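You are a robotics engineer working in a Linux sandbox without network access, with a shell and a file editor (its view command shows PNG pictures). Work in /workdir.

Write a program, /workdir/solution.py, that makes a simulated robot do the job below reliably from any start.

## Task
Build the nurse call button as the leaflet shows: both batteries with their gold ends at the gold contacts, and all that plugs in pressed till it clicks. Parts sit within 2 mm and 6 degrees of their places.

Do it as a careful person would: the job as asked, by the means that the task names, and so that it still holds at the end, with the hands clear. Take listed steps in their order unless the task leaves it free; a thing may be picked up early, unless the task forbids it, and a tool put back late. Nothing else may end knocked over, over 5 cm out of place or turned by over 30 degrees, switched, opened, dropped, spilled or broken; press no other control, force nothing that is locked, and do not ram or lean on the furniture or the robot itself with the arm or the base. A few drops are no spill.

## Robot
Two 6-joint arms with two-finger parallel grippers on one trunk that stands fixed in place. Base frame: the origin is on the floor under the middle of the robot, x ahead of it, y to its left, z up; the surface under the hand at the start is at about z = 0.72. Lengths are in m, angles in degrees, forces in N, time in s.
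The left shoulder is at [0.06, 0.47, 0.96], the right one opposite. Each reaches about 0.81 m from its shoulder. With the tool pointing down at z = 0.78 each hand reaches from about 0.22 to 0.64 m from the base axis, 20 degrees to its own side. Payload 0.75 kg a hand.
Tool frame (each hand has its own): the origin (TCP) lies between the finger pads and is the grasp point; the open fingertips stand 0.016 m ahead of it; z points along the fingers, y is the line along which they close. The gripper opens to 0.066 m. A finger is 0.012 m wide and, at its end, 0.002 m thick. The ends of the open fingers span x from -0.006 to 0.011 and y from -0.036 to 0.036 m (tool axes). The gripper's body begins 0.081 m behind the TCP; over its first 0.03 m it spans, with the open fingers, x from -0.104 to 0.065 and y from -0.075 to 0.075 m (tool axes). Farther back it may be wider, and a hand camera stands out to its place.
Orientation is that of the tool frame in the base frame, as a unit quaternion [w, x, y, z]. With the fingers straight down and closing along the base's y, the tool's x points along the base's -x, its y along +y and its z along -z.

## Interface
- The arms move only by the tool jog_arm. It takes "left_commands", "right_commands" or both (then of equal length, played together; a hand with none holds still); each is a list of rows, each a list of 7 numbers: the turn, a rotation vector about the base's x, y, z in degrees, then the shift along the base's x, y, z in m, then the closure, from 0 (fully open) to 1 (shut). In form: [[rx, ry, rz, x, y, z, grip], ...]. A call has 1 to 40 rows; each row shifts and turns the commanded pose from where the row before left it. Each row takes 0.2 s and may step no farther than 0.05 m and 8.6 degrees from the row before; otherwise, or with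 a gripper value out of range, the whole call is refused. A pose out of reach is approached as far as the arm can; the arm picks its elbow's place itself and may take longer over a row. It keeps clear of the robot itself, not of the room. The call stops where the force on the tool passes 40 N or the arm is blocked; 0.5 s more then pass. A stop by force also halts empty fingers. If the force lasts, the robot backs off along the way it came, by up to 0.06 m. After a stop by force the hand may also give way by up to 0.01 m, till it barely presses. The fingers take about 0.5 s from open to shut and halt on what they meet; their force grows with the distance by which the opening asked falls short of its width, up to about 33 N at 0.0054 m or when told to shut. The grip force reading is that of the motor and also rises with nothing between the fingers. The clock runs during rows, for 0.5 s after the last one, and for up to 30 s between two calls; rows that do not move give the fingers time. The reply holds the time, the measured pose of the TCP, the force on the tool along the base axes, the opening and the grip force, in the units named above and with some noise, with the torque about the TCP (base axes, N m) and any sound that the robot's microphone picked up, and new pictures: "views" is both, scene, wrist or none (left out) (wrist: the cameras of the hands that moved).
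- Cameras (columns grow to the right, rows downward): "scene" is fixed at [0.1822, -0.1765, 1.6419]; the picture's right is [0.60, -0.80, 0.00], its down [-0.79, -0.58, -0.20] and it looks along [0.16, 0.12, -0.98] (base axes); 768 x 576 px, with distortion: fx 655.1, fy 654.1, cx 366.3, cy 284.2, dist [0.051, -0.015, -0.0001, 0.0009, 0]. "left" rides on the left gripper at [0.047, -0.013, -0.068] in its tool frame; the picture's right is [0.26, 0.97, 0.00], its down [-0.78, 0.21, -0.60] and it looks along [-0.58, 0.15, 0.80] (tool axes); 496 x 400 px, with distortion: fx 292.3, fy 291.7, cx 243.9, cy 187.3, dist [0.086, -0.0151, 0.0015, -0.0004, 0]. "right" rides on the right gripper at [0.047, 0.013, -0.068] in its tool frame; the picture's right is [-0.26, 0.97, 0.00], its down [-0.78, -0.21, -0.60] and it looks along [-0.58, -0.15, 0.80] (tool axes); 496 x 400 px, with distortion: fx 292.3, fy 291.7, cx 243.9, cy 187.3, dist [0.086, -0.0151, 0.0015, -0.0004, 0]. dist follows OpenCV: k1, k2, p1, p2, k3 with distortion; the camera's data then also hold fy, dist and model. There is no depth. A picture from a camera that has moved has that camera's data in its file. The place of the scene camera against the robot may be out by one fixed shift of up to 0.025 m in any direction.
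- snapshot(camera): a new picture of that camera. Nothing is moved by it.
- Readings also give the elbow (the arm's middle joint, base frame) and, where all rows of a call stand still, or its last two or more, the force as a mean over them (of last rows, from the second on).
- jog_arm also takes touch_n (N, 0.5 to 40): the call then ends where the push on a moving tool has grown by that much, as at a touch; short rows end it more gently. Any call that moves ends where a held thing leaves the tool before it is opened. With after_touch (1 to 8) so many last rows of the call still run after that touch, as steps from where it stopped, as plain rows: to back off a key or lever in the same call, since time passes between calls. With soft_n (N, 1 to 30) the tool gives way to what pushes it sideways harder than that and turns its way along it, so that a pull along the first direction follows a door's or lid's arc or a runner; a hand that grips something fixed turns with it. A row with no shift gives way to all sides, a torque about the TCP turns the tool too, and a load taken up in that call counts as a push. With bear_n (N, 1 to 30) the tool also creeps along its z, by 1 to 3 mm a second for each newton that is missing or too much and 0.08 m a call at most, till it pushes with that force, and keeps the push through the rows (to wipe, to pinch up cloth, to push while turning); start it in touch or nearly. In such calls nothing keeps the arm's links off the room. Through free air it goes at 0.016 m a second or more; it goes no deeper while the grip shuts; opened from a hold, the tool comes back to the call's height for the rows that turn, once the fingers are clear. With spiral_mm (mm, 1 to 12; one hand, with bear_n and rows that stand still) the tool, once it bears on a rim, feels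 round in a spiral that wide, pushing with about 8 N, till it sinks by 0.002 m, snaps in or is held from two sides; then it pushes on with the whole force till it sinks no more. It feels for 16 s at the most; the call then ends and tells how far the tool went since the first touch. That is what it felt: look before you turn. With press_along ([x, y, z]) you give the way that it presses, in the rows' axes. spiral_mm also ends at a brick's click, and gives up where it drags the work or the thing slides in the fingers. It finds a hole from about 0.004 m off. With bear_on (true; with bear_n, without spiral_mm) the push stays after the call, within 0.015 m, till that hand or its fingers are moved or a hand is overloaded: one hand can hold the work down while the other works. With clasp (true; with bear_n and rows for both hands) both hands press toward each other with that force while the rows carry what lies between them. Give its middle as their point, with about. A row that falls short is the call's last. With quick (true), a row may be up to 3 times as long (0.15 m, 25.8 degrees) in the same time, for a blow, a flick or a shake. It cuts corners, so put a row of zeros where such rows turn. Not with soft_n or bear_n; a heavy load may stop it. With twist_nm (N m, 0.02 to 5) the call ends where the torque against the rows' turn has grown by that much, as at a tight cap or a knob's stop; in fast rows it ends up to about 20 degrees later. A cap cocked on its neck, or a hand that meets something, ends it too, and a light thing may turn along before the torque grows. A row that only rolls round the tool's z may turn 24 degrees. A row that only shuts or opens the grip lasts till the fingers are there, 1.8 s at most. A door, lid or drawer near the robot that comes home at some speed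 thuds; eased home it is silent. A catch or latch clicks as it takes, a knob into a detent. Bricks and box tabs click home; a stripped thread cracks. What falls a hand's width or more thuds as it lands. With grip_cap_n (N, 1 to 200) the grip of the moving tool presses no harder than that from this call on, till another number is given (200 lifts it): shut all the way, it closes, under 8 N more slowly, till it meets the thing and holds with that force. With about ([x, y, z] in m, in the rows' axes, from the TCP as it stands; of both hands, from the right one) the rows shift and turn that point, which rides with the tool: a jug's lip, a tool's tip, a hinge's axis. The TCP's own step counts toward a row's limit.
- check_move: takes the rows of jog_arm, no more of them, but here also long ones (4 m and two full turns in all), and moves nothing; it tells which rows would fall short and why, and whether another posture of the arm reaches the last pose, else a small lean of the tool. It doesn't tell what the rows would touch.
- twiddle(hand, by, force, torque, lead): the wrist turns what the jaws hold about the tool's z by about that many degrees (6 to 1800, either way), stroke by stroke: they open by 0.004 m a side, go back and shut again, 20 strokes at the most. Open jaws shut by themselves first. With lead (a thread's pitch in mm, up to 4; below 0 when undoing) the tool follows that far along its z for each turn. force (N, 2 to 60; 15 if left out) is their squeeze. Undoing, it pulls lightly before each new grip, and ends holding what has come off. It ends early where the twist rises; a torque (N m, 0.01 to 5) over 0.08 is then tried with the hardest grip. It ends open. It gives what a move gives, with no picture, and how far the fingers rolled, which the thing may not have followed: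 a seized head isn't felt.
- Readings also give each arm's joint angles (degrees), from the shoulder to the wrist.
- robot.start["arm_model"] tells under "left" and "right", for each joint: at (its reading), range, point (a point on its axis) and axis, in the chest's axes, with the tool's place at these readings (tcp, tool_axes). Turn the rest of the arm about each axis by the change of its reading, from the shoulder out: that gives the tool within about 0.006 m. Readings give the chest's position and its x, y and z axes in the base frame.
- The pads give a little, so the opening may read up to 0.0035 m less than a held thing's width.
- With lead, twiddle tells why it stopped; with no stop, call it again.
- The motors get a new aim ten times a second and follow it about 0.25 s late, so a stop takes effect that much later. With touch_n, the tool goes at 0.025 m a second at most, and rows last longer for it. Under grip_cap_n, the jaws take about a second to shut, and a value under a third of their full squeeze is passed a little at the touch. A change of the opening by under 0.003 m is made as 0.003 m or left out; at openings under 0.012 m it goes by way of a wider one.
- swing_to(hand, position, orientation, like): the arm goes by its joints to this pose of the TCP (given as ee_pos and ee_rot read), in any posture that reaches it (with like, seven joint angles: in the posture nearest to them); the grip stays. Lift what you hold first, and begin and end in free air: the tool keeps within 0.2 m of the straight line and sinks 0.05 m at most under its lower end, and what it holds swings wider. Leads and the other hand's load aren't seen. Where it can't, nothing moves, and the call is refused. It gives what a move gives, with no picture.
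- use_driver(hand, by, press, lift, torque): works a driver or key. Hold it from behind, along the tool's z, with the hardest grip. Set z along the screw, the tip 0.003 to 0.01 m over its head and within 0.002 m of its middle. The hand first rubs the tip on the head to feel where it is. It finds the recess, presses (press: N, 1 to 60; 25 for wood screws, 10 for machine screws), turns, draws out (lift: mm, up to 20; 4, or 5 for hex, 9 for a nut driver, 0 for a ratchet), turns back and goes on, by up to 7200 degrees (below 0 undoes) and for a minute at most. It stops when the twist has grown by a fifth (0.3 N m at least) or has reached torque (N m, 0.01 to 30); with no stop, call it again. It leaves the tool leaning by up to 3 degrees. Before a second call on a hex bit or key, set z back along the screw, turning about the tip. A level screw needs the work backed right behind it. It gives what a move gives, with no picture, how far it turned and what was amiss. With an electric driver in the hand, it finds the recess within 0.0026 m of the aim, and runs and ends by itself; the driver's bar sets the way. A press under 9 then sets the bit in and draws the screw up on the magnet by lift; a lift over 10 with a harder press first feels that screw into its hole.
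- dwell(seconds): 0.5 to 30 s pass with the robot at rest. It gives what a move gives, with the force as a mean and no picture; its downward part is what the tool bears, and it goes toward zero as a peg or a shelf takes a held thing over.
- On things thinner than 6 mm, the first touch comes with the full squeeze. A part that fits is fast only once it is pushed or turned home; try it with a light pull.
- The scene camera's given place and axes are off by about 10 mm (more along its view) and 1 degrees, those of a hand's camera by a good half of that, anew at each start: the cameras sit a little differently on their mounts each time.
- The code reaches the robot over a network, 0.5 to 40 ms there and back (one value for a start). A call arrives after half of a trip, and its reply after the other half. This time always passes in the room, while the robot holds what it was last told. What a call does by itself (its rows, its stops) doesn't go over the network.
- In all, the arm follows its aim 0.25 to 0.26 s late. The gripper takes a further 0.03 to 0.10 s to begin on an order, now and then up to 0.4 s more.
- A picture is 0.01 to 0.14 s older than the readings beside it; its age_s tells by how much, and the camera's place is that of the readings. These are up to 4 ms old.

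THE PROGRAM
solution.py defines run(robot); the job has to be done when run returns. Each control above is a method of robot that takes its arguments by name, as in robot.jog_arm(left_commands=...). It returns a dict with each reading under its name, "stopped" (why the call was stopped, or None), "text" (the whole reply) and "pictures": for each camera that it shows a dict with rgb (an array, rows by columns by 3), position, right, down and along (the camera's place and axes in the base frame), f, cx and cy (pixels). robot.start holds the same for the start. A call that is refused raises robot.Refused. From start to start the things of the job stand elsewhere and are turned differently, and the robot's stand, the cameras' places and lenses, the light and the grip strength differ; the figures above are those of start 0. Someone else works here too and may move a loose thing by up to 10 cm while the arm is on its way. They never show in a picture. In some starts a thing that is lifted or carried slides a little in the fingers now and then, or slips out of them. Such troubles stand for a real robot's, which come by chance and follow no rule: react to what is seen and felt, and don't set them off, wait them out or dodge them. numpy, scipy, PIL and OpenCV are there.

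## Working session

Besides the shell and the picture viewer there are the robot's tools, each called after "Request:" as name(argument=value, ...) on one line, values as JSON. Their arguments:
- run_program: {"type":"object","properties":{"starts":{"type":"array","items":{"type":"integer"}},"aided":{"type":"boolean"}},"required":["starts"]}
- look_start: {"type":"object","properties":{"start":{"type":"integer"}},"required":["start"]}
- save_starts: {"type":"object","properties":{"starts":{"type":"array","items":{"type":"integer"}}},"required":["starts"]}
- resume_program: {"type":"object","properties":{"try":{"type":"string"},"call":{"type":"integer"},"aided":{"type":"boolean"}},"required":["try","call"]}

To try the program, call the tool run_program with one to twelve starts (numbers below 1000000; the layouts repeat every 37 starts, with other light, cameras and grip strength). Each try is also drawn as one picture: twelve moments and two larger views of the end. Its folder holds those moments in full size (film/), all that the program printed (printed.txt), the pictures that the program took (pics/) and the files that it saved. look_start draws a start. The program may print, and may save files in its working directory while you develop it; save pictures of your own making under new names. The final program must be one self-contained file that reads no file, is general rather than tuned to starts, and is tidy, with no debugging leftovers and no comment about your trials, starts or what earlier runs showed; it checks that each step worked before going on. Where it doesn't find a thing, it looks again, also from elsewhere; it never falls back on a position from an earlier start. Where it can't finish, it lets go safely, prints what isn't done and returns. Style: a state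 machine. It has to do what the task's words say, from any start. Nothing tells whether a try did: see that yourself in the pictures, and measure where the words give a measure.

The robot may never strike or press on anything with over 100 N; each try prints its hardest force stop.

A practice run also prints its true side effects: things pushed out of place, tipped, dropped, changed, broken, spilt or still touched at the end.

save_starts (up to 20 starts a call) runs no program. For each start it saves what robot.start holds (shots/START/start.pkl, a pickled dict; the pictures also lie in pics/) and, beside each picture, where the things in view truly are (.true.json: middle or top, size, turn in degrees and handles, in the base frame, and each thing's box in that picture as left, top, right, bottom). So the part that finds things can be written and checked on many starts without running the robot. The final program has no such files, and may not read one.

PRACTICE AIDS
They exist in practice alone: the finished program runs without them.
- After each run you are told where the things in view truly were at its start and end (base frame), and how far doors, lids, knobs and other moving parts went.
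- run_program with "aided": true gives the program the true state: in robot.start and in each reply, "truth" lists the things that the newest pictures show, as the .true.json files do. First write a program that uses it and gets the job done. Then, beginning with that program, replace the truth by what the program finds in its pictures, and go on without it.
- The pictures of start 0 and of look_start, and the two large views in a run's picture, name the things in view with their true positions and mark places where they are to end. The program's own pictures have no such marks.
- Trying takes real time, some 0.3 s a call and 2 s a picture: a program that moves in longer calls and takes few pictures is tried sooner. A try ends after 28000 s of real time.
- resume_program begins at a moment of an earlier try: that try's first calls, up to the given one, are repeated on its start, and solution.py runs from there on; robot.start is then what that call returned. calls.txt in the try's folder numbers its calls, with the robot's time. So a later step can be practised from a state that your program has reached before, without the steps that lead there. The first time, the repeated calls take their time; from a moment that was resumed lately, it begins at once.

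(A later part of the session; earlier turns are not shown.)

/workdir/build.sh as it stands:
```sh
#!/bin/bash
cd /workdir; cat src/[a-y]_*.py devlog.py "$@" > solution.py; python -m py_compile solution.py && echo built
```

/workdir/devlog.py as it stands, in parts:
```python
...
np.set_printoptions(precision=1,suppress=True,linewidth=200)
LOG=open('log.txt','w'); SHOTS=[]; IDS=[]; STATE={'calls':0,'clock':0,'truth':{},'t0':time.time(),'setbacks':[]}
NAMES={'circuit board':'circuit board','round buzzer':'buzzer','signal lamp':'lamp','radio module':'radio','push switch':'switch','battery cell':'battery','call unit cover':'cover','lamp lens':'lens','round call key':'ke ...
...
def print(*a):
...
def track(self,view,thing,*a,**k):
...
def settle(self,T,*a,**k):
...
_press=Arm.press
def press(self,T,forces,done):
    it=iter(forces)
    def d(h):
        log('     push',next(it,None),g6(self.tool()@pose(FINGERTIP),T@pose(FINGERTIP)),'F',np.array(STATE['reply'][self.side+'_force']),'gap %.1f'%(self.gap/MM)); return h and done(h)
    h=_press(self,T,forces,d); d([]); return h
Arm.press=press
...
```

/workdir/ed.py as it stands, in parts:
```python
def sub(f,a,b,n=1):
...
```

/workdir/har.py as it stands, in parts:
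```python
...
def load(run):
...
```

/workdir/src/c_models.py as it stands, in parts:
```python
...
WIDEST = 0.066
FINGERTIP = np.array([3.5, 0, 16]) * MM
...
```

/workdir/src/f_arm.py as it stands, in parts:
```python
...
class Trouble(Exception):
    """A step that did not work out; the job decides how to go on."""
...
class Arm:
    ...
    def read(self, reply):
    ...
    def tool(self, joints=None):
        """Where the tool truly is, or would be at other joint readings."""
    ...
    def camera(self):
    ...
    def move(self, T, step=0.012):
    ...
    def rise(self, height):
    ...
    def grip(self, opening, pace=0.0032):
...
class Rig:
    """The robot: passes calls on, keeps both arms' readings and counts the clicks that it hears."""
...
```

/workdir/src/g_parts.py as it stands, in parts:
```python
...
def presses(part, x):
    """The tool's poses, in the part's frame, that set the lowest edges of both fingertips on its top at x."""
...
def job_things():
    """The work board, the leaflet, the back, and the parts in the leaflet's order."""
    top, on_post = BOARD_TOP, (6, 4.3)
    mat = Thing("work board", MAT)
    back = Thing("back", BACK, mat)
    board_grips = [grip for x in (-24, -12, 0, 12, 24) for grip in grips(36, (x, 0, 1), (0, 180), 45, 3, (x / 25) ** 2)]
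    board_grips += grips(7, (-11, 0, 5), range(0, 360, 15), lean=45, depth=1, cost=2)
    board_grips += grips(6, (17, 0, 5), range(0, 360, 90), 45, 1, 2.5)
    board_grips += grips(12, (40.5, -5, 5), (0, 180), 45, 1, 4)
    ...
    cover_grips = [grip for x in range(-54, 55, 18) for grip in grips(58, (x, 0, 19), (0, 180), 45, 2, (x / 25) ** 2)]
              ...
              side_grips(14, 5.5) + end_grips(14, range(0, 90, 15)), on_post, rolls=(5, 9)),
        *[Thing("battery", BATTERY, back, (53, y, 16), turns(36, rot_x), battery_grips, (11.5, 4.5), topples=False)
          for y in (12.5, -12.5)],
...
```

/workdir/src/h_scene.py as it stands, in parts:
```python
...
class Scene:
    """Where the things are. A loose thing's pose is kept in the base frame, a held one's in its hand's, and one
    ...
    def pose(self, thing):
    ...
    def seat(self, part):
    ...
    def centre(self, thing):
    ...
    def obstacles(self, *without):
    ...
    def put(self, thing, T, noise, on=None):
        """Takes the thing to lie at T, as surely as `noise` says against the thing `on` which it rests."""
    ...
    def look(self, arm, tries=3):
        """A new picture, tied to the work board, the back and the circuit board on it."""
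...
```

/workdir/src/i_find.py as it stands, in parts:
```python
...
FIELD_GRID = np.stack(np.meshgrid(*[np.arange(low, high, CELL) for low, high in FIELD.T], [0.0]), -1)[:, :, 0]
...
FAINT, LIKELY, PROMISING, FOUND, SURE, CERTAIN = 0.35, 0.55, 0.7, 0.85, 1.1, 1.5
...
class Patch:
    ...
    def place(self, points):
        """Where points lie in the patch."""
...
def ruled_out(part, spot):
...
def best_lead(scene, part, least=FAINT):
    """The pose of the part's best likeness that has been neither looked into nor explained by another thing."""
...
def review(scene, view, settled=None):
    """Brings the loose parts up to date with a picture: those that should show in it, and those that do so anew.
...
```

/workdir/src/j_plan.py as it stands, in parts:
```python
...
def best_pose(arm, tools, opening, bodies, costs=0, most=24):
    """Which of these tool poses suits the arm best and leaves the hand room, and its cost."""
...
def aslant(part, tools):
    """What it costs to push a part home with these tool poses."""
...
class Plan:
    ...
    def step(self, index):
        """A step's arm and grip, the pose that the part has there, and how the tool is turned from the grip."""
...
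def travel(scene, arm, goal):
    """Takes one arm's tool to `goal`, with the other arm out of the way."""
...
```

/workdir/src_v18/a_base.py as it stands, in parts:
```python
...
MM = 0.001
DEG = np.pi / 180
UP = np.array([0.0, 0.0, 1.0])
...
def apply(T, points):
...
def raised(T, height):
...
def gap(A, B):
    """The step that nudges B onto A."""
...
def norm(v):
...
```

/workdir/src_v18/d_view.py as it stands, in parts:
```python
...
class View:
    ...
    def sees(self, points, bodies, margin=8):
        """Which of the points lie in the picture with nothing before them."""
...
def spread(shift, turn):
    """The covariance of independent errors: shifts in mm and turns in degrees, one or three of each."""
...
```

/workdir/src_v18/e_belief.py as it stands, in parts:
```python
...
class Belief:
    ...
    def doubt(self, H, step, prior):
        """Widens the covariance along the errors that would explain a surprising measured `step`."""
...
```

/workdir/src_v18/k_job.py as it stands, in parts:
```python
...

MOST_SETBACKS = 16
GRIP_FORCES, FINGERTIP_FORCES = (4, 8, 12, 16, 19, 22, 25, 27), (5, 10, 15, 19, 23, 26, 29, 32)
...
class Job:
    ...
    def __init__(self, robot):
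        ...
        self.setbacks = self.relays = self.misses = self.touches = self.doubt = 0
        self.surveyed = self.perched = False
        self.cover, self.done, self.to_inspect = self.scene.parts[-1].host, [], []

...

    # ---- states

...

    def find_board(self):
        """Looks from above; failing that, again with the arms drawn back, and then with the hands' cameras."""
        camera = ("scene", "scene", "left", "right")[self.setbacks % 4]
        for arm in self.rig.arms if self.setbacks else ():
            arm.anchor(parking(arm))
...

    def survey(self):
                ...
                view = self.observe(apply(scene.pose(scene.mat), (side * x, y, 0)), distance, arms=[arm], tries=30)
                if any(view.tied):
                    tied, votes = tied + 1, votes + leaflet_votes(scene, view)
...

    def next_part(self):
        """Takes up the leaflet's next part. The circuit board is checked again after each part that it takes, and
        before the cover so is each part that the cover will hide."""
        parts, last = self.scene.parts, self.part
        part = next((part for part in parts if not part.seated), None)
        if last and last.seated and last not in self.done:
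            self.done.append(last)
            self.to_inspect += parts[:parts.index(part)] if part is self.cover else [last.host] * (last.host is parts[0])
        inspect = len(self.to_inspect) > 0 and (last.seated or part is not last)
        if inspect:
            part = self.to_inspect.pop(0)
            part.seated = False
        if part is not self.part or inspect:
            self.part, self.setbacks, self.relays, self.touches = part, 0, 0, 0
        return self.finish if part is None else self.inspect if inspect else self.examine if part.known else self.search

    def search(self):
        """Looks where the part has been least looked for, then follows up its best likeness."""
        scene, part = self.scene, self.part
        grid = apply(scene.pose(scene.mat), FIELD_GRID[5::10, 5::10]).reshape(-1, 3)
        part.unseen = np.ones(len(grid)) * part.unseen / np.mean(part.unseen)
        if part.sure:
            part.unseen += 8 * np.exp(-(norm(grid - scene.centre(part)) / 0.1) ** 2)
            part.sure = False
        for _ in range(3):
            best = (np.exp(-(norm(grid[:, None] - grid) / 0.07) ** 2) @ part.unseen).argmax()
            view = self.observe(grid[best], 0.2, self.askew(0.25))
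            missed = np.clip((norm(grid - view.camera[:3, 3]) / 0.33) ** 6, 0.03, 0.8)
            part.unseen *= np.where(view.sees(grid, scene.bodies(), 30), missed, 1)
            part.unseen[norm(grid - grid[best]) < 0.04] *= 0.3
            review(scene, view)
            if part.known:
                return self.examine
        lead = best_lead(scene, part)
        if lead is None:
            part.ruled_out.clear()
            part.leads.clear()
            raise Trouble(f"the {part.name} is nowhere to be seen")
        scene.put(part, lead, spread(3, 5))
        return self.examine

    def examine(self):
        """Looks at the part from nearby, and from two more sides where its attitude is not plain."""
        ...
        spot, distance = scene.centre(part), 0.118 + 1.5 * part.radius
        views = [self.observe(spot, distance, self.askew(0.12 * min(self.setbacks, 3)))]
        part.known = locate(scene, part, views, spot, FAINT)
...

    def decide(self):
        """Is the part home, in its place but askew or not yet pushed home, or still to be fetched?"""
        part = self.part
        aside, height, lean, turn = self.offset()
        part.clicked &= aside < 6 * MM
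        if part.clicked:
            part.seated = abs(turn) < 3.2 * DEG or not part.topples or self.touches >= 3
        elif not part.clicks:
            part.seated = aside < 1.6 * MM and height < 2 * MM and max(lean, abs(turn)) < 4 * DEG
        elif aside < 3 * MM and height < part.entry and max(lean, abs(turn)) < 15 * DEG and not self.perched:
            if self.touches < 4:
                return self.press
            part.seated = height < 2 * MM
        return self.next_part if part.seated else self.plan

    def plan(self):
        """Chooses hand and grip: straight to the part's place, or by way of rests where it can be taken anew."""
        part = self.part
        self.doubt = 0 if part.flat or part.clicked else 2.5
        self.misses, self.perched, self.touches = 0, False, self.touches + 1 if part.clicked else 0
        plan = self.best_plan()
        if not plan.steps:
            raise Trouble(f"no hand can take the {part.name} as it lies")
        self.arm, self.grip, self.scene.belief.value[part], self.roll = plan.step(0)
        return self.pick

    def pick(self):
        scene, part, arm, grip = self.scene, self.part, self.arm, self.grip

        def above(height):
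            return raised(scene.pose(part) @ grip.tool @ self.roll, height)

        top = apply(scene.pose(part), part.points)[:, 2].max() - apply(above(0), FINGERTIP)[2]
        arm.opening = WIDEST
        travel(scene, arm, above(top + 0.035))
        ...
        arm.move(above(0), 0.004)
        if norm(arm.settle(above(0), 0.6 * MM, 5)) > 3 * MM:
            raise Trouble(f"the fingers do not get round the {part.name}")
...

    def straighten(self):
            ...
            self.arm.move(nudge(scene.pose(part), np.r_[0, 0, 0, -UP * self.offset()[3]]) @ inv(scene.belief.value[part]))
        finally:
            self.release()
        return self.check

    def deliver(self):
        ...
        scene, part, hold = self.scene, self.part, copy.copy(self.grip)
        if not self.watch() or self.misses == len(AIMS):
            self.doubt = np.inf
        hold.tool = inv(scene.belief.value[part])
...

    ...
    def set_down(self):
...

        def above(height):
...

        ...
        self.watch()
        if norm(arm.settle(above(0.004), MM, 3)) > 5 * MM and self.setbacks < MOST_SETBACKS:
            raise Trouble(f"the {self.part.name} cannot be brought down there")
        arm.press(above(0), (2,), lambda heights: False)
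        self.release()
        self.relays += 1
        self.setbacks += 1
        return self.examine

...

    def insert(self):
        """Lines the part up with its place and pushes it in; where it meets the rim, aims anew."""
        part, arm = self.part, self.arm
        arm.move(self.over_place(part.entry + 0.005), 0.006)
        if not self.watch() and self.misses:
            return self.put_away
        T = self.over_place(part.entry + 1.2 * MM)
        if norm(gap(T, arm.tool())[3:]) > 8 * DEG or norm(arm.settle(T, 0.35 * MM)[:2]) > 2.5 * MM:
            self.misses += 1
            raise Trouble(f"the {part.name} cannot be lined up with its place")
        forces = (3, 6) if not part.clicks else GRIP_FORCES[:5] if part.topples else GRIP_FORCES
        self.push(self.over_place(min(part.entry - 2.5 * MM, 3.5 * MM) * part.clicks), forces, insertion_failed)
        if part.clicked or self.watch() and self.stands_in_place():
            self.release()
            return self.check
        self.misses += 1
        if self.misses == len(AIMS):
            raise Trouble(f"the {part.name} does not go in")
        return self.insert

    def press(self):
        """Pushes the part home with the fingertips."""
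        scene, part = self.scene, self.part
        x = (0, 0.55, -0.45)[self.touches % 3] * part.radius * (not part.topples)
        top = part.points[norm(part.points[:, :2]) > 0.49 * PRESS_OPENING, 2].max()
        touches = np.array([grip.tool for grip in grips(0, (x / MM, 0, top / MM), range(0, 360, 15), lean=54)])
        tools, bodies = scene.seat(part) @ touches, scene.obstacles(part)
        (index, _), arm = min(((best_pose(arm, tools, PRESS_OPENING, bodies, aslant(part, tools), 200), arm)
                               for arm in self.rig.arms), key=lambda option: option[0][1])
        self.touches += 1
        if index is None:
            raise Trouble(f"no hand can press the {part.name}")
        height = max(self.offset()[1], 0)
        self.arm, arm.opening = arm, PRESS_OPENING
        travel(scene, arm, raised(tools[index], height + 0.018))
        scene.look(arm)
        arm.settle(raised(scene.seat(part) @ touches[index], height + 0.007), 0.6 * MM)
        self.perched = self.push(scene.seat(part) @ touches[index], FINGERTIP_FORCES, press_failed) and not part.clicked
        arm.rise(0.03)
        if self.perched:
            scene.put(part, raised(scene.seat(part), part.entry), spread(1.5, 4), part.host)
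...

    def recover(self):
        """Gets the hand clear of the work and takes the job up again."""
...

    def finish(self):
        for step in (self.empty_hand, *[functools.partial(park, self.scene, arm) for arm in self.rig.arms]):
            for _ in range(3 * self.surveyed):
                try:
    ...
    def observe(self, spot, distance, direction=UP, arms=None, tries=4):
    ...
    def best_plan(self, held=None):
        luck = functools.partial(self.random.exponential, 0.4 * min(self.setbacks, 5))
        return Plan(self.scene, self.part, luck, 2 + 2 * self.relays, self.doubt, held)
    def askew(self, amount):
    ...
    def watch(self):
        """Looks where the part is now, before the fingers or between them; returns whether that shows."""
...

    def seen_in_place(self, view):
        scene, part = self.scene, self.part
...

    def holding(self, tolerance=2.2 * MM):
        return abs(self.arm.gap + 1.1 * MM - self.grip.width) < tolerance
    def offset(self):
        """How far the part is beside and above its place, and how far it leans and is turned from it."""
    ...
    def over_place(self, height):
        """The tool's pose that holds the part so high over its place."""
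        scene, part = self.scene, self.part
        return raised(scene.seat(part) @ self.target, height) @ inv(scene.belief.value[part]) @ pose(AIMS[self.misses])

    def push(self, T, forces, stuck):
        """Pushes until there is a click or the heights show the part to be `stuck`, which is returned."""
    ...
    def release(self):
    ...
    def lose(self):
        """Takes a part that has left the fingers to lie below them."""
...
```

```bash
cd /workdir && cat > e3.py <<'EOF'
from ed import sub
import re
f='/workdir/src/k_job.py'; s=open(f).read()
def rep(start,end,new):
    global s
    a=s.index(start); b=s.index(end,a); s=s[:a]+new+s[b:]
rep('MOST_SETBACKS = 16','    # ---- states','''MOST_SETBACKS, MOST_MISSES, MOST_TOUCHES = 20, 3, 4
GRIP_FORCES, FINGERTIP_FORCES = (4, 8, 12, 16, 19, 22, 25, 27), (5, 10, 15, 19, 23, 26, 29, 32)
# Where a part is aimed after one miss and the next, in the tool's axes; a hand's camera judges x least well.
AIMS = np.array([(-0.9, 0, 0), (0.9, 0, 0), (0, 0.9, 0), (0, -0.9, 0), (-1.6, 0, 0), (1.6, 0, 0)]) * MM


def insertion_failed(trail):
    """Whether more force has stopped bringing a part deeper although it is not in, or the fingers slip past it."""
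    heights = trail[:, 2]
    on_rim = len(heights) > 3 and heights[-3] - heights[-1] < 0.5 * MM and heights[-1] > 1.5 * MM
    return on_rim or heights[-1] < -4 * MM


def press_failed(trail):
    """Whether the fingertips stay too high for a part that is in its place, or have come down beside it."""
    return len(trail) > 3 and trail[-1, 2] > 5.5 * MM or len(trail) > 0 and trail[-1, 2] < -4.5 * MM


class Job:
    """The state machine. Each state is a method that returns the next one; any Trouble leads to `recover`."""

    def __init__(self, robot):
        self.rig = Rig(robot)
        self.scene, self.random, self.aims = Scene(self.rig), np.random.default_rng(0), itertools.cycle(AIMS)
        self.arm, self.part, self.cover = self.rig.arms[0], self.scene.mat, self.scene.parts[-1].host
        self.grip = self.roll = self.target = self.aim = None
        self.relays = self.misses = self.touches = self.doubt = 0
        self.surveyed = self.perched = False

    def run(self):
        state = self.get_ready
        while state and self.part.setbacks <= MOST_SETBACKS:
            try:
                state = state()
            except Trouble as trouble:
                print(f"Setback: {trouble}.")
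                self.part.setbacks += 1
                if isinstance(trouble, Slip):
                    self.lose()
                state = self.recover
        self.finish()

''')
s=s.replace('''("scene", "scene", "left", "right")[self.setbacks % 4]
        for arm in self.rig.arms if self.setbacks else ():''','''("scene", "scene", "left", "right")[self.part.setbacks % 4]
        for arm in self.rig.arms if self.part.setbacks else ():''')
s=s.replace('if any(view.tied):','if view.tied:')
rep('    def next_part(self):','    def examine(self):','''    def next_part(self):
        """Searches once for each part that has not shown yet, so that the hands keep clear of it; after that takes
        up the part whose turn it is. Before the cover goes on, all that it will hide is inspected."""
        unsought = [part for part in self.scene.parts if not part.known and not part.sought]
        if self.due() is self.cover and not self.cover.seated and self.part.seated and not self.closing:
            self.closing = True
            self.doubt_what_is_under(self.cover)
        part = max(unsought, key=lambda part: part.radius, default=self.due())
        if part is None:
            return None
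        if part is not self.part or part.doubted:
            self.part, self.relays, self.touches, self.perched = part, 0, 0, False
        if part.clicked or part.seated:
            part.seated = part.doubted = False
            return self.inspect
        return self.examine if part.known else self.search

    def search(self):
        """Looks where the part has been least looked for, then follows up its best likeness."""
        scene, part = self.scene, self.part
        grid = apply(scene.pose(scene.mat), FIELD_GRID[5::10, 5::10]).reshape(-1, 3)
        part.unseen, part.sought = np.ones(len(grid)) * part.unseen / np.mean(part.unseen), True
        if part.sure:
            part.unseen += 8 * np.exp(-(norm(grid - scene.centre(part)) / 0.1) ** 2)
            part.sure = False
        for _ in range(3):
            if best_lead(scene, part, PROMISING) is not None:
                break
            best = (np.exp(-(norm(grid[:, None] - grid) / 0.07) ** 2) @ part.unseen).argmax()
            view = self.observe(grid[best], 0.2, self.askew(0.25))
            missed = np.clip((norm(grid - view.camera[:3, 3]) / 0.33) ** 6, 0.03, 0.8)
            part.unseen *= np.where(view.sees(grid, scene.bodies(), 30), missed, 1)
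            part.unseen[norm(grid - grid[best]) < 0.04] *= 0.3
            review(scene, view)
            if part.known:
                return self.next_part
        lead = best_lead(scene, part)
        if lead is None:
            part.ruled_out.clear()
            part.leads.clear()
            raise Trouble(f"the {part.name} is nowhere to be seen")
        scene.put(part, lead, spread(3, 5))
        return self.examine

''')
s=s.replace('self.askew(0.12 * min(self.setbacks, 3))','self.askew(0.12 * min(part.setbacks, 3))')
rep('    def decide(self):','    def pick(self):','''    def decide(self):
        """Is the part home, in its place but askew or not yet pushed home, or still to be fetched?"""
        part = self.part
        aside, height, lean, turn = self.offset()
        part.clicked &= aside < 6 * MM
        if part.clicked:
            part.seated = abs(turn) < 3.2 * DEG or not part.topples or self.touches >= 3
        elif part is not self.due():
            return self.next_part
        elif not part.clicks:
            part.seated = self.rests_in_place()
        elif aside < 3 * MM and height < part.entry and max(lean, abs(turn)) < 15 * DEG and not self.perched:
            if self.touches < MOST_TOUCHES:
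                return self.press
            part.seated = height < 2 * MM
            part.setbacks += 2
        if not part.seated:
            return self.plan
        part.doubted, part.setbacks = False, 0
        return self.next_part

    def plan(self):
        """Chooses hand and grip: straight to the part's place, or by way of rests where it can be taken anew."""
        part = self.part
        self.doubt = 0 if part.clicked else 2.5 * (not part.flat) + 5 * self.perched
        self.aim, self.misses, self.perched = np.zeros(3), 0, False
        self.touches = self.touches + 1 if part.clicked else 0
        plan = self.best_plan()
        if not plan.steps:
            raise Trouble(f"no hand can take the {part.name} as it lies")
        self.arm, self.grip, self.scene.belief.value[part], self.roll = plan.step(0)
        return self.pick

''')
s=s.replace('arm.settle(above(0), 0.6 * MM, 5)','arm.settle(above(0), 0.6 * MM, 9, 0.5)')
s=s.replace('self.misses == len(AIMS):\n            self.doubt','self.misses >= MOST_MISSES:\n            self.doubt')
s=s.replace('''> 5 * MM and self.setbacks < MOST_SETBACKS:''','''> 5 * MM and self.part.setbacks < MOST_SETBACKS:''')
s=s.replace('''arm.press(above(0), (2,), lambda heights: False)''','''arm.press(above(0), 0, (2,), lambda trail: False)''')
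s=s.replace('''        self.relays += 1
        self.setbacks += 1''','''        self.relays += 1
        self.part.setbacks += 1''')
s=s.replace('arm.settle(above(0.004), MM, 3)','arm.settle(above(0.004), MM, 5, 0.5)')
rep('    def insert(self):','    def recover(self):','''    def insert(self):
        """Lines the part up with its place and pushes it in. It starts again where the arm has strayed on the way
        down, and aims anew where the part has met the rim."""
        part, arm = self.part, self.arm
        arm.move(self.over_place(part.entry + 0.005), 0.006)
        if (not self.watch() or part.host.doubted) and self.misses:
            return self.put_away
        over, depth = self.over_place(part.entry + 2 * MM), min(part.entry - 2.5 * MM, 3.5 * MM) * part.clicks
        forces = (3, 6) if not part.clicks else GRIP_FORCES[:5] if part.topples else GRIP_FORCES

        def strayed(trail):
            return len(trail) == 1 and norm(trail[0, :2]) > 1.3 * MM and trail[0, 2] > part.entry - 1.5 * MM

        for spare in (2, 1, 0):
            if norm(gap(over, arm.tool())[3:]) > 8 * DEG or norm(arm.settle(over, 0.35 * MM)[:2]) > 2.5 * MM:
                self.misses += 1
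                raise Trouble(f"the {part.name} cannot be lined up with its place")
            if not strayed(self.push(self.over_place(0), depth, forces,
                                     lambda trail: spare and strayed(trail) or insertion_failed(trail))):
                break
        if part.clicked or self.watch() and self.stands_in_place():
            self.release()
            return self.check
        self.aim, self.misses = next(self.aims), self.misses + 1
        if self.misses >= MOST_MISSES:
            self.doubt_what_is_under(part)
            raise Trouble(f"the {part.name} does not go in")
        return self.insert

    def press(self):
        """Pushes the part home with the fingertips."""
        scene, part = self.scene, self.part
        touches = presses(part, (0.1, 0.55, -0.45)[self.touches % 3] * part.radius * (not part.topples))
        tools, bodies = scene.seat(part) @ touches, scene.obstacles(part)
        (index, _), arm = min(((best_pose(arm, tools, part.straddle, bodies, aslant(part, tools), 200), arm)
                               for arm in self.rig.arms), key=lambda option: option[0][1])
        self.touches += 1
        if index is None:
            raise Trouble(f"no hand can press the {part.name}")
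        height = max(self.offset()[1], 0)
        self.arm, arm.opening = arm, part.straddle
        travel(scene, arm, raised(tools[index], height + 0.018))
        scene.look(arm)
        T = scene.seat(part) @ touches[index]
        arm.settle(raised(T, height + 0.006), 0.6 * MM)
        self.perched = press_failed(self.push(T, height, FINGERTIP_FORCES, press_failed)) and not part.clicked
        arm.rise(0.03)
        if self.perched:
            scene.put(part, raised(scene.seat(part), part.entry), spread(1.5, 4), part.host)
            raise Trouble(f"the {part.name} does not stand as it should to be pushed home")
        return self.check

    def check(self):
        """Looks whether the part that the hand has just left sits in its place."""
        self.arm.grip(WIDEST, 0.03)
        self.expect_in_place()
        seen = self.seen_in_place(self.scene.look(self.arm))
        fine = self.part.clicked or (self.stands_in_place() if self.part.clicks else self.rests_in_place())
        return self.decide if seen and fine else self.inspect

    def inspect(self):
        """The same from above, and for a second opinion from two opposite sides. A part that has clicked in stays
        with its host, so where it does not show, it is the host that is in doubt."""
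        scene, part = self.scene, self.part
        self.expect_in_place()
        spot, distance, axis = scene.centre(part), 0.11 + part.radius, scene.seat(part)[:3, 0]
        if self.seen_in_place(self.observe(spot, distance)) and (part.clicks or self.rests_in_place()):
            return self.decide
        self.expect_in_place()
        seen = any([self.seen_in_place(self.observe(spot, distance, UP + side * axis)) for side in (-0.5, 0.5)])
        if part.clicked and not seen:
            self.expect_in_place()
            part.host.doubted = True
        return self.decide if seen or part.clicked else self.examine

''')
rep('    def finish(self):','        for step in','''    def finish(self):
        """Puts down what is still held, takes the hands clear and tells what has been done."""
''')
s=s.replace('0.4 * min(self.setbacks, 5)','0.4 * min(self.part.setbacks, 5)')
rep('    def seen_in_place(self, view):','    def holding(','''    def expect_in_place(self):
        scene, part = self.scene, self.part
        home = part.clicked or not part.clicks
        height = 0 if home else np.clip(self.offset()[1], 0, part.entry)
        noise = spread((0.6, 0.6, 1 if part.clicked else 2), (1.5, 1.5, 4) if home else 3)
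        scene.put(part, raised(scene.seat(part), height), noise, part.host)
        part.flat = part.sure = False

    def seen_in_place(self, view):
        part = self.part
        result = self.scene.track(view, part, 10)
        return result.good and (part.clicked or not part.clicks or result.support > 0.7 and self.offset()[1] > -2 * MM)

    def stands_in_place(self):
        """Whether the part is far enough in its place to stay there by itself."""
        part, (aside, height, lean, _) = self.part, self.offset()
        near = aside < (2.2 if part.topples else 3) * MM
        return near and -3 * MM < height < part.steady and lean < (12 if part.clicks else 3) * DEG

    def rests_in_place(self):
        """Whether a part that does not click lies as it should."""
        aside, height, lean, turn = self.offset()
        return aside < 1.6 * MM and height < 2 * MM and max(lean, abs(turn)) < 4 * DEG

    def due(self):
        """The first part in the leaflet's order that is not known to be home."""
        return next((part for part in self.scene.parts if part.doubted or not part.seated), None)

    def doubt_what_is_under(self, part):
        parts = self.scene.parts
        for other in parts[:parts.index(part)] if part is self.cover else [part.host]:
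            other.doubted = True

''')
s=s.replace('pose(AIMS[self.misses])','pose(self.aim)')
rep('    def push(self, T, forces, stuck):','        finally:\n            self.part.clicked','''    def push(self, T, height, forces, stuck):
        """Pushes from that height over T until there is a click or the fingertips' trail shows them to be `stuck`."""
        clicks = self.rig.clicks
        try:
            return self.arm.press(T, height, forces, lambda trail: self.rig.clicks > clicks or stuck(trail))
''')
s=s.replace('self.surveyed = self.perched = False','self.surveyed = self.closing = self.perched = False')
s=s.replace('''        if self.due() is self.cover and not self.cover.seated and self.part.seated and not self.closing:''','''        if self.due() is self.cover and not self.closing:''')
open(f,'w').write(s)
sub('devlog.py',"SHOTS=[];","SHOTS=[];")
sub('devlog.py','''def press(self,T,forces,done):''','''def press(self,T,height,forces,done):''')
sub('devlog.py','''return h and done(h)
    h=_press(self,T,forces,d); d([]); return h''','''return len(h) and done(h)
    h=_press(self,T,height,forces,d); d([]); return h''')
EOF
python e3.py; grep -n "self.setbacks" src/*.py; ./build.sh; cat t28_v19.txt
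```

```text
src/g_parts.py:78:        self.flat, self.holder, self.leads, self.ruled_out, self.unseen, self.setbacks = True, None, [], [], 1.0, 0
built
```

```bash
cd /workdir && python - <<'EOF'
from ed import sub
sub('k_job.py','if (not self.watch() or part.host.doubted) and self.misses:','if (not self.watch() or part is not self.due()) and self.misses:')
from dev import *
for p in job_things()[3:]:
    t=presses(p,0.1*p.radius*(not p.topples)); print(p.name, apply(t[6],FINGERTIP)/MM, apply(t[8],FINGERTIP)/MM, apply(t[8],np.array([[-1.5,0,16],[8.45,0,16]])*MM)[:,2]/MM)
EOF
./build.sh; sleep 400; cat t28_v19.txt
```

```text
circuit board [5.33 0.   2.  ] [2.   0.   3.08] [1.54 4.61]
buzzer [ 0.   0.  11.7] [-3.33  0.   12.78] [11.24 14.31]
lamp [ 0.    0.   13.56] [-3.33  0.   14.64] [13.1  16.17]
radio [ 0.  0. 12.] [-3.33  0.   13.08] [11.54 14.61]
switch [ 0.  0. 11.] [-3.33  0.   12.08] [10.54 13.61]
battery [2.59 0.   5.62] [-0.74  0.    6.7 ] [5.16 8.23]
battery [2.59 0.   5.62] [-0.74  0.    6.7 ] [5.16 8.23]
cover [ 9.07  0.   26.3 ] [ 5.74  0.   27.38] [25.84 28.91]
lens [ 0.    0.   16.66] [-3.33  0.   17.74] [16.2  19.27]
key [ 0.    0.   16.96] [-3.33  0.   18.04] [16.49 19.57]
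built
```

```bash
cd /workdir && python - <<'EOF'
from ed import sub
sub('g_parts.py','(11.5, 4.5), topples=False)','(11.5, 4.5), topples=False, straddle=4.5)')
EOF
./build.sh; for i in $(seq 50); do pgrep -f t28.py >/dev/null || break; sleep 10; done; cat t28_v19.txt; python - <<'EOF'
import pickle,numpy as np
for n in ('b','v19'):
    try: R=pickle.load(open(f't28_{n}.pkl','rb'))
    except Exception as e: print(e); continue
    ok=[r[1] is not None and np.linalg.norm(r[2][:2])<3.5 and abs(r[2][2])<4 and r[3]<12 for r in R if r[0][3]!='false']
    print(n,sum(ok),len(ok),'false>.85',sum((r[1] or 0)>.85 for r in R if r[0][3]=='false'),'t',np.mean([r[4] for r in R]))
EOF
```

```text
built
circuit flatF 21/23 m1.52,1.65 | flatN 12/12 m1.55,1.67 | flat3 12/12 m1.51,1.62 | oddN 1/1 m1.46,1.46 | odd3 1/1 m1.59,1.59 1.5s
buzzer  flatF 23/24 m1.49,1.71 | flatN 6/12 m1.20,1.42 | flat3 7/8 m1.28,1.38 | false n9 >.5:2 >.85:0 1.6s
lamp    flatF 7/14 m1.38,1.53 | flatN 8/10 m1.10,1.39 | flat3 3/3 m1.31,1.44 | oddF 2/17 m0.22,0.78 | oddN 21/21 m0.80,1.28 | odd3 24/24 m1.04,1.31 | false n37 >.5:16 >.85:0 2.0s
radio   flatF 12/12 m1.09,1.39 | flatN 8/9 m0.79,1.41 | flat3 12/12 m1.09,1.28 | oddF 6/16 m0.62,1.17 | oddN 18/20 m0.98,1.22 | odd3 25/26 m0.96,1.17 | false n105 >.5:50 >.85:8 1.7s
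switch  flatF 23/24 m1.13,1.64 | flatN 11/12 m1.18,1.56 | flat3 1/1 m1.33,1.33 1.5s
battery flatF 20/24 m1.02,1.22 | flatN 5/5 m0.89,1.18 | flat3 1/1 m0.87,0.87 | oddF 0/1 m1.22,1.22 | oddN 1/1 m1.48,1.48 | odd3 1/2 m1.13,1.27 | false n9 >.5:0 >.85:0 0.7s
cover   flatF 2/5 m1.16,1.31 | flatN 21/21 m0.98,1.25 0.9s
lens    flatF 10/12 m1.94,2.10 | flatN 5/6 m1.86,1.94 | flat3 2/2 m1.88,1.91 | oddF 3/17 m0.83,1.59 | oddN 3/3 m1.21,1.29 | odd3 6/7 m1.22,1.39 2.1s
key     flatF 11/14 m1.93,2.36 | flatN 5/5 m2.18,2.37 | oddF 12/20 m1.27,1.92 | oddN 4/6 m0.89,1.68 | odd3 6/7 m1.87,1.94 1.9s
b 374 473 false>.85 8 t 1.2020197357472355
v19 382 473 false>.85 8 t 1.6846523426350706
```

```bash
cd /workdir && python - <<'EOF'
import pickle,numpy as np
np.set_printoptions(precision=1,suppress=True)
B=pickle.load(open('t28_b.pkl','rb'));V=pickle.load(open('t28_v19.pkl','rb'))
for b,r in zip(B,V):
    f=lambda r: r[1] is not None and np.linalg.norm(r[2][:2])<3.5 and abs(r[2][2])<4 and r[3]<12
    if r[0][3] in('flatN','flat3','odd3','oddN') and not f(r): print(r[0][0][:3]+r[0][0][9:],*r[0][1:4],r[0][5],'now',r[1] and round(r[1],2),r[2],r[3] and round(r[3]),'| was',f(b),b[1] and round(b[1],2),b[3] and round(b[3]))
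EOF
```

```text
01515 57 lens odd3 121 now 1.26 [-0.3  1.8 -1. ] 14 | was False 1.26 14
01525 49 key odd3 28 now 1.91 [-2.7  2.3  0.5] 0 | was False 1.9 1
0161 79 lamp flatN 0 now 1.48 [-2.3  2.  -1.2] 13 | was True 1.4 4
0161 128 radio oddN 38 now 0.79 [-0.8  2.4  2.2] 37 | was False 0.74 36
01615 72 buzzer flatN 0 now 1.63 [ 1.5 -0.7  4.8] 12 | was False 1.37 167
01615 431 radio flatN 0 now 1.2 [ -5.5 -14.4   0.6] 1 | was False 1.2 1
01620 98 buzzer flatN 0 now 1.53 [ 1.1 -0.7  6.2] 11 | was True 1.51 11
01620 230 key oddN 8 now 1.59 [0.2 1.4 5.2] 168 | was True 2.16 6
01620 228 lens flatN 0 now 1.84 [ 2.8  0.9 -4.4] 1 | was False 1.82 2
01625 63 buzzer flatN 0 now 1.69 [0.6 1.  7.9] 12 | was False 1.64 12
01625 64 buzzer flat3 0 now 1.49 [ 1.4 -4.1  2.1] 0 | was False 1.46 0
01625 66 lamp flatN 0 now 0.77 [-1.2 -0.2  3.8] 17 | was False 0.86 0
01626 67 buzzer flatN 0 now 1.4 [ 1.5 -1.5  4.6] 14 | was False 1.37 14
01629 67 buzzer flatN 0 now 1.53 [ 2.1 -0.1  5.4] 14 | was False 1.52 14
01632 81 radio odd3 90 now 1.13 [ 1.2 -2.3  3.2] 89 | was False 1.11 89
01633 79 radio oddN 90 now 1.28 [ 1.1 -0.7 -1.2] 35 | was True 1.27 6
01633 147 key oddN 28 now 0.84 [-2.4  2.8  3.4] 11 | was True 0.83 8
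0166 78 buzzer flatN 0 now 1.24 [0.8 0.2 7.8] 12 | was False 1.22 12
0166 106 battery odd3 117 now 1.44 [ 0.7 -3.8 -1.5] 0 | was False 1.44 0
0167 211 switch flatN 0 now 1.54 [-0.7 -4.9  0. ] 0 | was False 1.54 0
```

Request:
run_program(starts=[1,7,25,32,2,3,5,9,14,16,18,34], aided=true)

```text
start 1: the program ran to its end; ended at 1097 s after 556 calls; force stops 0; side effects: none; picture: runs/036_start1/film.png
truly, at the start (base frame, m): circuit board middle [0.545, 0.05, 0.741], turned -90.0 degrees; signal lamp middle [0.454, 0.066, 0.736], turned -160.0 degrees; round buzzer middle [0.449, -0.115, 0.735], turned -100.0 degrees; push switch middle [0.418, 0.032, 0.736], turned 164.0 degrees; radio module middle [0.318, -0.11, 0.731], turned 90.0 degrees; battery cell middle [0.491, -0.331, 0.736], turned 62.0 degrees; battery cell middle [0.341, -0.381, 0.736], turned -133.0 degrees; call unit cover middle [0.39, -0.135, 0.742], turned -90.0 degrees; round call key middle [0.418, -0.295, 0.737], turned 139.0 degrees; lamp lens middle [0.332, -0.181, 0.737], turned 65.0 degrees; purple work board middle [0.46, -0.135, 0.728], turned -90.0 degrees; call unit back middle [0.51, -0.135, 0.739], turned -90.0 degrees
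truly, at the end (base frame, m): circuit board middle [0.509, -0.107, 0.743], turned -90.0 degrees; signal lamp middle [0.509, -0.072, 0.748], turned 170.0 degrees; round buzzer middle [0.509, -0.096, 0.748], turned 110.0 degrees; push switch middle [0.509, -0.124, 0.748], turned -180.0 degrees; call unit cover middle [0.509, -0.135, 0.748], turned -90.0 degrees; lamp lens middle [0.509, -0.071, 0.764], turned 166.0 degrees
The call button is built.
calls 556 pics 140 real 2029 cpu 246 setbacks 1

start 7: the program ran to its end; ended at 1320 s after 730 calls; force stops 0; side effects: none; picture: runs/036_start7/film.png
truly, at the start (base frame, m): circuit board middle [0.595, 0.2, 0.741], turned -90.0 degrees; signal lamp middle [0.388, 0.337, 0.726], turned -130.0 degrees; round buzzer middle [0.492, 0.127, 0.735], turned -124.0 degrees; push switch middle [0.505, 0.169, 0.736], turned 130.0 degrees; radio module middle [0.361, 0.253, 0.726], turned 12.0 degrees; battery cell middle [0.532, -0.12, 0.736], turned -138.0 degrees; battery cell middle [0.385, -0.215, 0.736], turned 15.0 degrees; call unit cover middle [0.44, 0.015, 0.742], turned -90.0 degrees; round call key middle [0.566, -0.223, 0.737], turned 75.0 degrees; lamp lens middle [0.377, 0.044, 0.737], turned 95.0 degrees; purple work board middle [0.51, 0.015, 0.728], turned -90.0 degrees; call unit back middle [0.56, 0.015, 0.739], turned -90.0 degrees; call button leaflet middle [0.745, 0.015, 0.853], turned -90.0 degrees
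truly, at the end (base frame, m): call unit cover middle [0.559, 0.016, 0.748], turned -90.0 degrees; round call key middle [0.559, 0.028, 0.764], turned 106.0 degrees; lamp lens middle [0.559, 0.08, 0.764], turned -170.0 degrees
The call button is built.
calls 730 pics 153 real 2405 cpu 244 setbacks 1

start 25: the program ran to its end; ended at 1550 s after 835 calls; force stops 0; side effects: none; picture: runs/036_start25/film.png
truly, at the start (base frame, m): circuit board middle [0.385, 0.173, 0.741], turned -45.0 degrees; signal lamp middle [0.288, 0.056, 0.736], turned 139.0 degrees; round buzzer middle [0.338, 0.044, 0.735], turned 126.0 degrees; push switch middle [0.411, 0.015, 0.736], turned 81.0 degrees; radio module middle [0.293, -0.06, 0.726], turned -89.0 degrees; battery cell middle [0.681, -0.135, 0.736], turned 168.0 degrees; battery cell middle [0.545, -0.124, 0.736], turned -94.0 degrees; call unit cover middle [0.407, -0.067, 0.742], turned -45.0 degrees; round call key middle [0.443, -0.211, 0.733], turned 3.0 degrees; lamp lens middle [0.565, -0.296, 0.737], turned -146.0 degrees; purple work board middle [0.456, -0.018, 0.728], turned -45.0 degrees; call unit back middle [0.491, 0.018, 0.739], turned -45.0 degrees; call button leaflet middle [0.628, 0.146, 0.853], turned -45.0 degrees
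truly, at the end (base frame, m): call unit cover middle [0.49, 0.018, 0.748], turned -45.0 degrees; round call key middle [0.481, 0.027, 0.764], turned 132.0 degrees; lamp lens middle [0.444, 0.064, 0.764], turned 151.0 degrees
The call button is built.
calls 835 pics 168 real 2661 cpu 315 setbacks 6

start 32: the program ran to its end; ended at 1940 s after 970 calls; force stops 0; side effects: none; picture: runs/036_start32/film.png
truly, at the start (base frame, m): circuit board middle [0.595, 0.15, 0.741], turned -90.0 degrees; signal lamp middle [0.572, 0.075, 0.736], turned 155.0 degrees; round buzzer middle [0.504, 0.126, 0.735], turned 98.0 degrees; push switch middle [0.51, 0.155, 0.736], turned -90.0 degrees; radio module middle [0.355, 0.136, 0.726], turned 1.0 degrees; battery cell middle [0.56, -0.212, 0.736], turned 48.0 degrees; battery cell middle [0.502, -0.237, 0.736], turned 139.0 degrees; call unit cover middle [0.427, -0.02, 0.742], turned -60.0 degrees; round call key middle [0.365, -0.305, 0.733], turned -108.0 degrees; lamp lens middle [0.399, -0.144, 0.737], turned -146.0 degrees; purple work board middle [0.51, -0.035, 0.728], turned -90.0 degrees; call unit back middle [0.56, -0.035, 0.739], turned -90.0 degrees
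truly, at the end (base frame, m): circuit board middle [0.56, -0.006, 0.743], turned -90.0 degrees; push switch middle [0.56, -0.023, 0.748], turned 178.0 degrees; radio module middle [0.555, -0.046, 0.748], turned -87.0 degrees; call unit cover middle [0.56, -0.035, 0.748], turned -90.0 degrees; round call key middle [0.56, -0.023, 0.764], turned 116.0 degrees; lamp lens middle [0.56, 0.029, 0.764], turned -42.0 degrees
The call button is built.
calls 970 pics 223 real 3205 cpu 398 setbacks 9

start 2: the program ran to its end; ended at 879 s after 455 calls; force stops 0; side effects: none; picture: runs/036_start2/film.png
truly, at the start (base frame, m): circuit board middle [0.545, 0.15, 0.741], turned -90.0 degrees; signal lamp middle [0.352, 0.215, 0.736], turned 149.0 degrees; round buzzer middle [0.441, 0.04, 0.735], turned 10.0 degrees; push switch middle [0.444, 0.099, 0.736], turned -35.0 degrees; radio module middle [0.44, 0.188, 0.735], turned 104.0 degrees; battery cell middle [0.464, -0.258, 0.736], turned 27.0 degrees; battery cell middle [0.544, -0.262, 0.736], turned -134.0 degrees; call unit cover middle [0.39, -0.035, 0.742], turned -90.0 degrees; round call key middle [0.332, -0.302, 0.737], turned -100.0 degrees; lamp lens middle [0.332, 0.005, 0.737], turned 168.0 degrees; purple work board middle [0.46, -0.035, 0.728], turned -90.0 degrees; call unit back middle [0.51, -0.035, 0.739], turned -90.0 degrees; call button leaflet middle [0.697, -0.066, 0.853], turned -90.0 degrees
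truly, at the end (base frame, m): circuit board middle [0.51, -0.006, 0.743], turned -90.0 degrees; push switch middle [0.511, -0.023, 0.748], turned 2.0 degrees; radio module middle [0.505, -0.046, 0.747], turned 90.0 degrees; call unit cover middle [0.51, -0.035, 0.748], turned -90.0 degrees; round call key middle [0.51, -0.023, 0.764], turned 79.0 degrees; lamp lens middle [0.51, 0.029, 0.764], turned 139.0 degrees
The call button is built.
calls 455 pics 110 real 1684 cpu 213 setbacks 0

start 3: the program ran to its end; ended at 1390 s after 717 calls; force stops 0; side effects: nc cover is still touched; picture: runs/036_start3/film.png
truly, at the start (base frame, m): circuit board middle [0.545, 0.15, 0.741], turned -90.0 degrees; signal lamp middle [0.561, 0.008, 0.736], turned -53.0 degrees; round buzzer middle [0.442, 0.076, 0.735], turned 48.0 degrees; push switch middle [0.456, -0.06, 0.736], turned 11.0 degrees; radio module middle [0.352, 0.249, 0.735], turned -158.0 degrees; battery cell middle [0.531, -0.282, 0.736], turned -151.0 degrees; battery cell middle [0.331, -0.222, 0.736], turned 132.0 degrees; call unit cover middle [0.39, -0.035, 0.742], turned -90.0 degrees; round call key middle [0.324, -0.337, 0.733], turned -108.0 degrees; lamp lens middle [0.454, -0.1, 0.737], turned -102.0 degrees; purple work board middle [0.46, -0.035, 0.728], turned -90.0 degrees; call unit back middle [0.51, -0.035, 0.739], turned -90.0 degrees; call button leaflet middle [0.695, -0.035, 0.853], turned -90.0 degrees
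truly, at the end (base frame, m): circuit board middle [0.51, -0.007, 0.743], turned -90.0 degrees; signal lamp middle [0.509, 0.028, 0.749], turned 7.0 degrees; push switch middle [0.51, -0.024, 0.748], turned 1.0 degrees; radio module middle [0.504, -0.048, 0.748], turned -90.0 degrees; battery cell middle [0.521, -0.089, 0.745], turned -90.0 degrees; battery cell middle [0.496, -0.089, 0.745], turned -89.0 degrees; call unit cover middle [0.236, -0.468, 0.928], turned 0.0 degrees; round call key middle [0.324, -0.338, 0.732], turned -107.0 degrees; lamp lens middle [0.454, -0.1, 0.737], turned -102.0 degrees
Not done: cover, lens, key not fitted.
calls 717 pics 174 real 2641 cpu 384 setbacks 28

start 5: the program ran to its end; ended at 1441 s after 715 calls; force stops 0; side effects: none; picture: runs/036_start5/film.png
truly, at the start (base frame, m): circuit board middle [0.385, 0.244, 0.741], turned -45.0 degrees; signal lamp middle [0.226, 0.107, 0.736], turned 164.0 degrees; round buzzer middle [0.43, 0.068, 0.735], turned 36.0 degrees; push switch middle [0.298, 0.136, 0.736], turned 148.0 degrees; radio module middle [0.327, 0.104, 0.735], turned 5.0 degrees; battery cell middle [0.613, 0.051, 0.736], turned 147.0 degrees; battery cell middle [0.537, -0.216, 0.736], turned -91.0 degrees; call unit cover middle [0.407, 0.004, 0.742], turned -45.0 degrees; round call key middle [0.534, -0.064, 0.737], turned -102.0 degrees; lamp lens middle [0.639, -0.083, 0.737], turned 118.0 degrees; call button leaflet middle [0.616, 0.228, 0.853], turned -45.0 degrees; call unit back middle [0.491, 0.088, 0.739], turned -45.0 degrees; purple work board middle [0.456, 0.053, 0.728], turned -45.0 degrees
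truly, at the end (base frame, m): call unit cover middle [0.492, 0.089, 0.748], turned -45.0 degrees; round call key middle [0.483, 0.097, 0.764], turned -116.0 degrees; lamp lens middle [0.447, 0.134, 0.764], turned 45.0 degrees
The call button is built.
calls 715 pics 165 real 2569 cpu 350 setbacks 3

start 9: the program ran to its end; ended at 1241 s after 638 calls; force stops 0; side effects: none; picture: runs/036_start9/film.png
truly, at the start (base frame, m): circuit board middle [0.545, 0.1, 0.741], turned -90.0 degrees; signal lamp middle [0.562, -0.064, 0.736], turned -131.0 degrees; round buzzer middle [0.477, 0.036, 0.735], turned -166.0 degrees; push switch middle [0.409, 0.079, 0.736], turned -74.0 degrees; radio module middle [0.374, 0.101, 0.735], turned -7.0 degrees; battery cell middle [0.558, -0.312, 0.736], turned 166.0 degrees; battery cell middle [0.36, -0.2, 0.736], turned 9.0 degrees; call unit cover middle [0.365, -0.044, 0.742], turned 100.0 degrees; round call key middle [0.352, -0.271, 0.737], turned 87.0 degrees; lamp lens middle [0.345, -0.333, 0.737], turned 168.0 degrees; purple work board middle [0.46, -0.085, 0.728], turned -90.0 degrees; call unit back middle [0.51, -0.085, 0.739], turned -90.0 degrees; call button leaflet middle [0.695, -0.085, 0.853], turned -90.0 degrees
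truly, at the end (base frame, m): circuit board middle [0.51, -0.057, 0.743], turned -90.0 degrees; signal lamp middle [0.509, -0.022, 0.749], turned 102.0 degrees; round buzzer middle [0.509, -0.046, 0.749], turned 12.0 degrees; call unit cover middle [0.51, -0.086, 0.748], turned -90.0 degrees; round call key middle [0.51, -0.074, 0.764], turned -122.0 degrees; lamp lens middle [0.51, -0.022, 0.764], turned 78.0 degrees
The call button is built.
calls 638 pics 139 real 2166 cpu 260 setbacks 4

start 14: the program ran to its end; ended at 1226 s after 624 calls; force stops 0; side effects: none; picture: runs/036_start14/film.png
truly, at the start (base frame, m): circuit board middle [0.545, 0.05, 0.741], turned -90.0 degrees; signal lamp middle [0.574, -0.121, 0.736], turned -10.0 degrees; round buzzer middle [0.465, 0.03, 0.735], turned -94.0 degrees; push switch middle [0.455, -0.073, 0.736], turned 146.0 degrees; radio module middle [0.371, -0.25, 0.735], turned 149.0 degrees; battery cell middle [0.558, -0.33, 0.736], turned -146.0 degrees; battery cell middle [0.337, -0.154, 0.736], turned 103.0 degrees; call unit cover middle [0.389, 0.017, 0.742], turned -90.0 degrees; round call key middle [0.399, -0.17, 0.737], turned 109.0 degrees; lamp lens middle [0.343, -0.366, 0.737], turned -172.0 degrees; purple work board middle [0.46, -0.135, 0.728], turned -90.0 degrees; call unit back middle [0.51, -0.135, 0.739], turned -90.0 degrees; call button leaflet middle [0.695, -0.135, 0.853], turned -90.0 degrees
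truly, at the end (base frame, m): call unit cover middle [0.508, -0.137, 0.748], turned -90.0 degrees; round call key middle [0.508, -0.125, 0.764], turned 123.0 degrees; lamp lens middle [0.508, -0.073, 0.764], turned 37.0 degrees
The call button is built.
calls 624 pics 156 real 2303 cpu 280 setbacks 1

start 16: the program ran to its end; ended at 1035 s after 518 calls; force stops 0; side effects: none; picture: runs/036_start16/film.png
truly, at the start (base frame, m): circuit board middle [0.495, 0.1, 0.741], turned -90.0 degrees; signal lamp middle [0.288, 0.096, 0.736], turned -96.0 degrees; round buzzer middle [0.365, 0.084, 0.735], turned 108.0 degrees; push switch middle [0.41, 0.105, 0.736], turned -90.0 degrees; radio module middle [0.299, 0.055, 0.735], turned 114.0 degrees; battery cell middle [0.476, -0.312, 0.736], turned 35.0 degrees; battery cell middle [0.425, -0.292, 0.736], turned -90.0 degrees; call unit cover middle [0.324, -0.072, 0.742], turned -65.0 degrees; round call key middle [0.286, -0.294, 0.737], turned -37.0 degrees; lamp lens middle [0.488, -0.196, 0.737], turned 66.0 degrees; call unit back middle [0.46, -0.085, 0.739], turned -90.0 degrees; purple work board middle [0.41, -0.085, 0.728], turned -90.0 degrees; call button leaflet middle [0.645, -0.085, 0.853], turned -90.0 degrees
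truly, at the end (base frame, m): circuit board middle [0.459, -0.056, 0.743], turned -90.0 degrees; signal lamp middle [0.459, -0.021, 0.749], turned 31.0 degrees; radio module middle [0.454, -0.096, 0.747], turned -90.0 degrees; battery cell middle [0.447, -0.138, 0.745], turned -90.0 degrees; battery cell middle [0.471, -0.138, 0.745], turned -90.0 degrees; call unit cover middle [0.459, -0.085, 0.748], turned -90.0 degrees; round call key middle [0.459, -0.073, 0.764], turned 99.0 degrees; lamp lens middle [0.459, -0.021, 0.764], turned -137.0 degrees
The call button is built.
calls 518 pics 123 real 1941 cpu 255 setbacks 2

start 18: the program ran to its end; ended at 1325 s after 663 calls; force stops 0; side effects: none; picture: runs/036_start18/film.png
truly, at the start (base frame, m): circuit board middle [0.495, 0.2, 0.741], turned -90.0 degrees; signal lamp middle [0.344, 0.148, 0.736], turned -144.0 degrees; round buzzer middle [0.409, -0.03, 0.735], turned 176.0 degrees; push switch middle [0.45, 0.202, 0.736], turned -111.0 degrees; radio module middle [0.543, 0.256, 0.735], turned 0.0 degrees; battery cell middle [0.516, 0.058, 0.736], turned -103.0 degrees; battery cell middle [0.521, -0.038, 0.736], turned -84.0 degrees; call unit cover middle [0.34, 0.015, 0.742], turned -90.0 degrees; round call key middle [0.284, -0.263, 0.737], turned -41.0 degrees; lamp lens middle [0.26, -0.119, 0.729], turned -90.0 degrees; purple work board middle [0.41, 0.015, 0.728], turned -90.0 degrees; call unit back middle [0.46, 0.015, 0.739], turned -90.0 degrees; call button leaflet middle [0.645, 0.015, 0.853], turned -90.0 degrees
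truly, at the end (base frame, m): circuit board middle [0.459, 0.043, 0.743], turned -90.0 degrees; push switch middle [0.459, 0.026, 0.748], turned -1.0 degrees; radio module middle [0.454, 0.003, 0.747], turned -89.0 degrees; call unit cover middle [0.459, 0.014, 0.748], turned -90.0 degrees; round call key middle [0.459, 0.026, 0.764], turned 126.0 degrees; lamp lens middle [0.459, 0.078, 0.764], turned 104.0 degrees
The call button is built.
calls 663 pics 155 real 2467 cpu 367 setbacks 3

start 34: the program ran to its end; ended at 1620 s after 821 calls; force stops 0; side effects: none; picture: runs/036_start34/film.png
truly, at the start (base frame, m): circuit board middle [0.595, 0.1, 0.741], turned -90.0 degrees; signal lamp middle [0.516, 0.112, 0.736], turned -3.0 degrees; round buzzer middle [0.459, -0.087, 0.735], turned 8.0 degrees; push switch middle [0.498, -0.122, 0.736], turned -174.0 degrees; radio module middle [0.417, 0.177, 0.735], turned -157.0 degrees; battery cell middle [0.473, -0.313, 0.736], turned -33.0 degrees; battery cell middle [0.544, -0.218, 0.736], turned 86.0 degrees; call unit cover middle [0.44, 0.026, 0.742], turned 107.0 degrees; round call key middle [0.387, -0.149, 0.737], turned 149.0 degrees; lamp lens middle [0.36, -0.126, 0.729], turned -89.0 degrees; purple work board middle [0.51, -0.085, 0.728], turned -90.0 degrees; call unit back middle [0.56, -0.085, 0.739], turned -90.0 degrees
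truly, at the end (base frame, m): circuit board middle [0.56, -0.056, 0.743], turned -90.0 degrees; signal lamp middle [0.56, -0.021, 0.748], turned 117.0 degrees; round buzzer middle [0.56, -0.045, 0.747], turned -39.0 degrees; push switch middle [0.56, -0.073, 0.748], turned -179.0 degrees; radio module middle [0.555, -0.096, 0.748], turned -90.0 degrees; battery cell middle [0.573, -0.138, 0.745], turned -91.0 degrees; battery cell middle [0.548, -0.138, 0.745], turned -91.0 degrees; call unit cover middle [0.56, -0.085, 0.748], turned -90.0 degrees; round call key middle [0.56, -0.073, 0.764], turned -135.0 degrees; lamp lens middle [0.56, -0.021, 0.764], turned 174.0 degrees
The call button is built.
calls 821 pics 179 real 2828 cpu 365 setbacks 2
```

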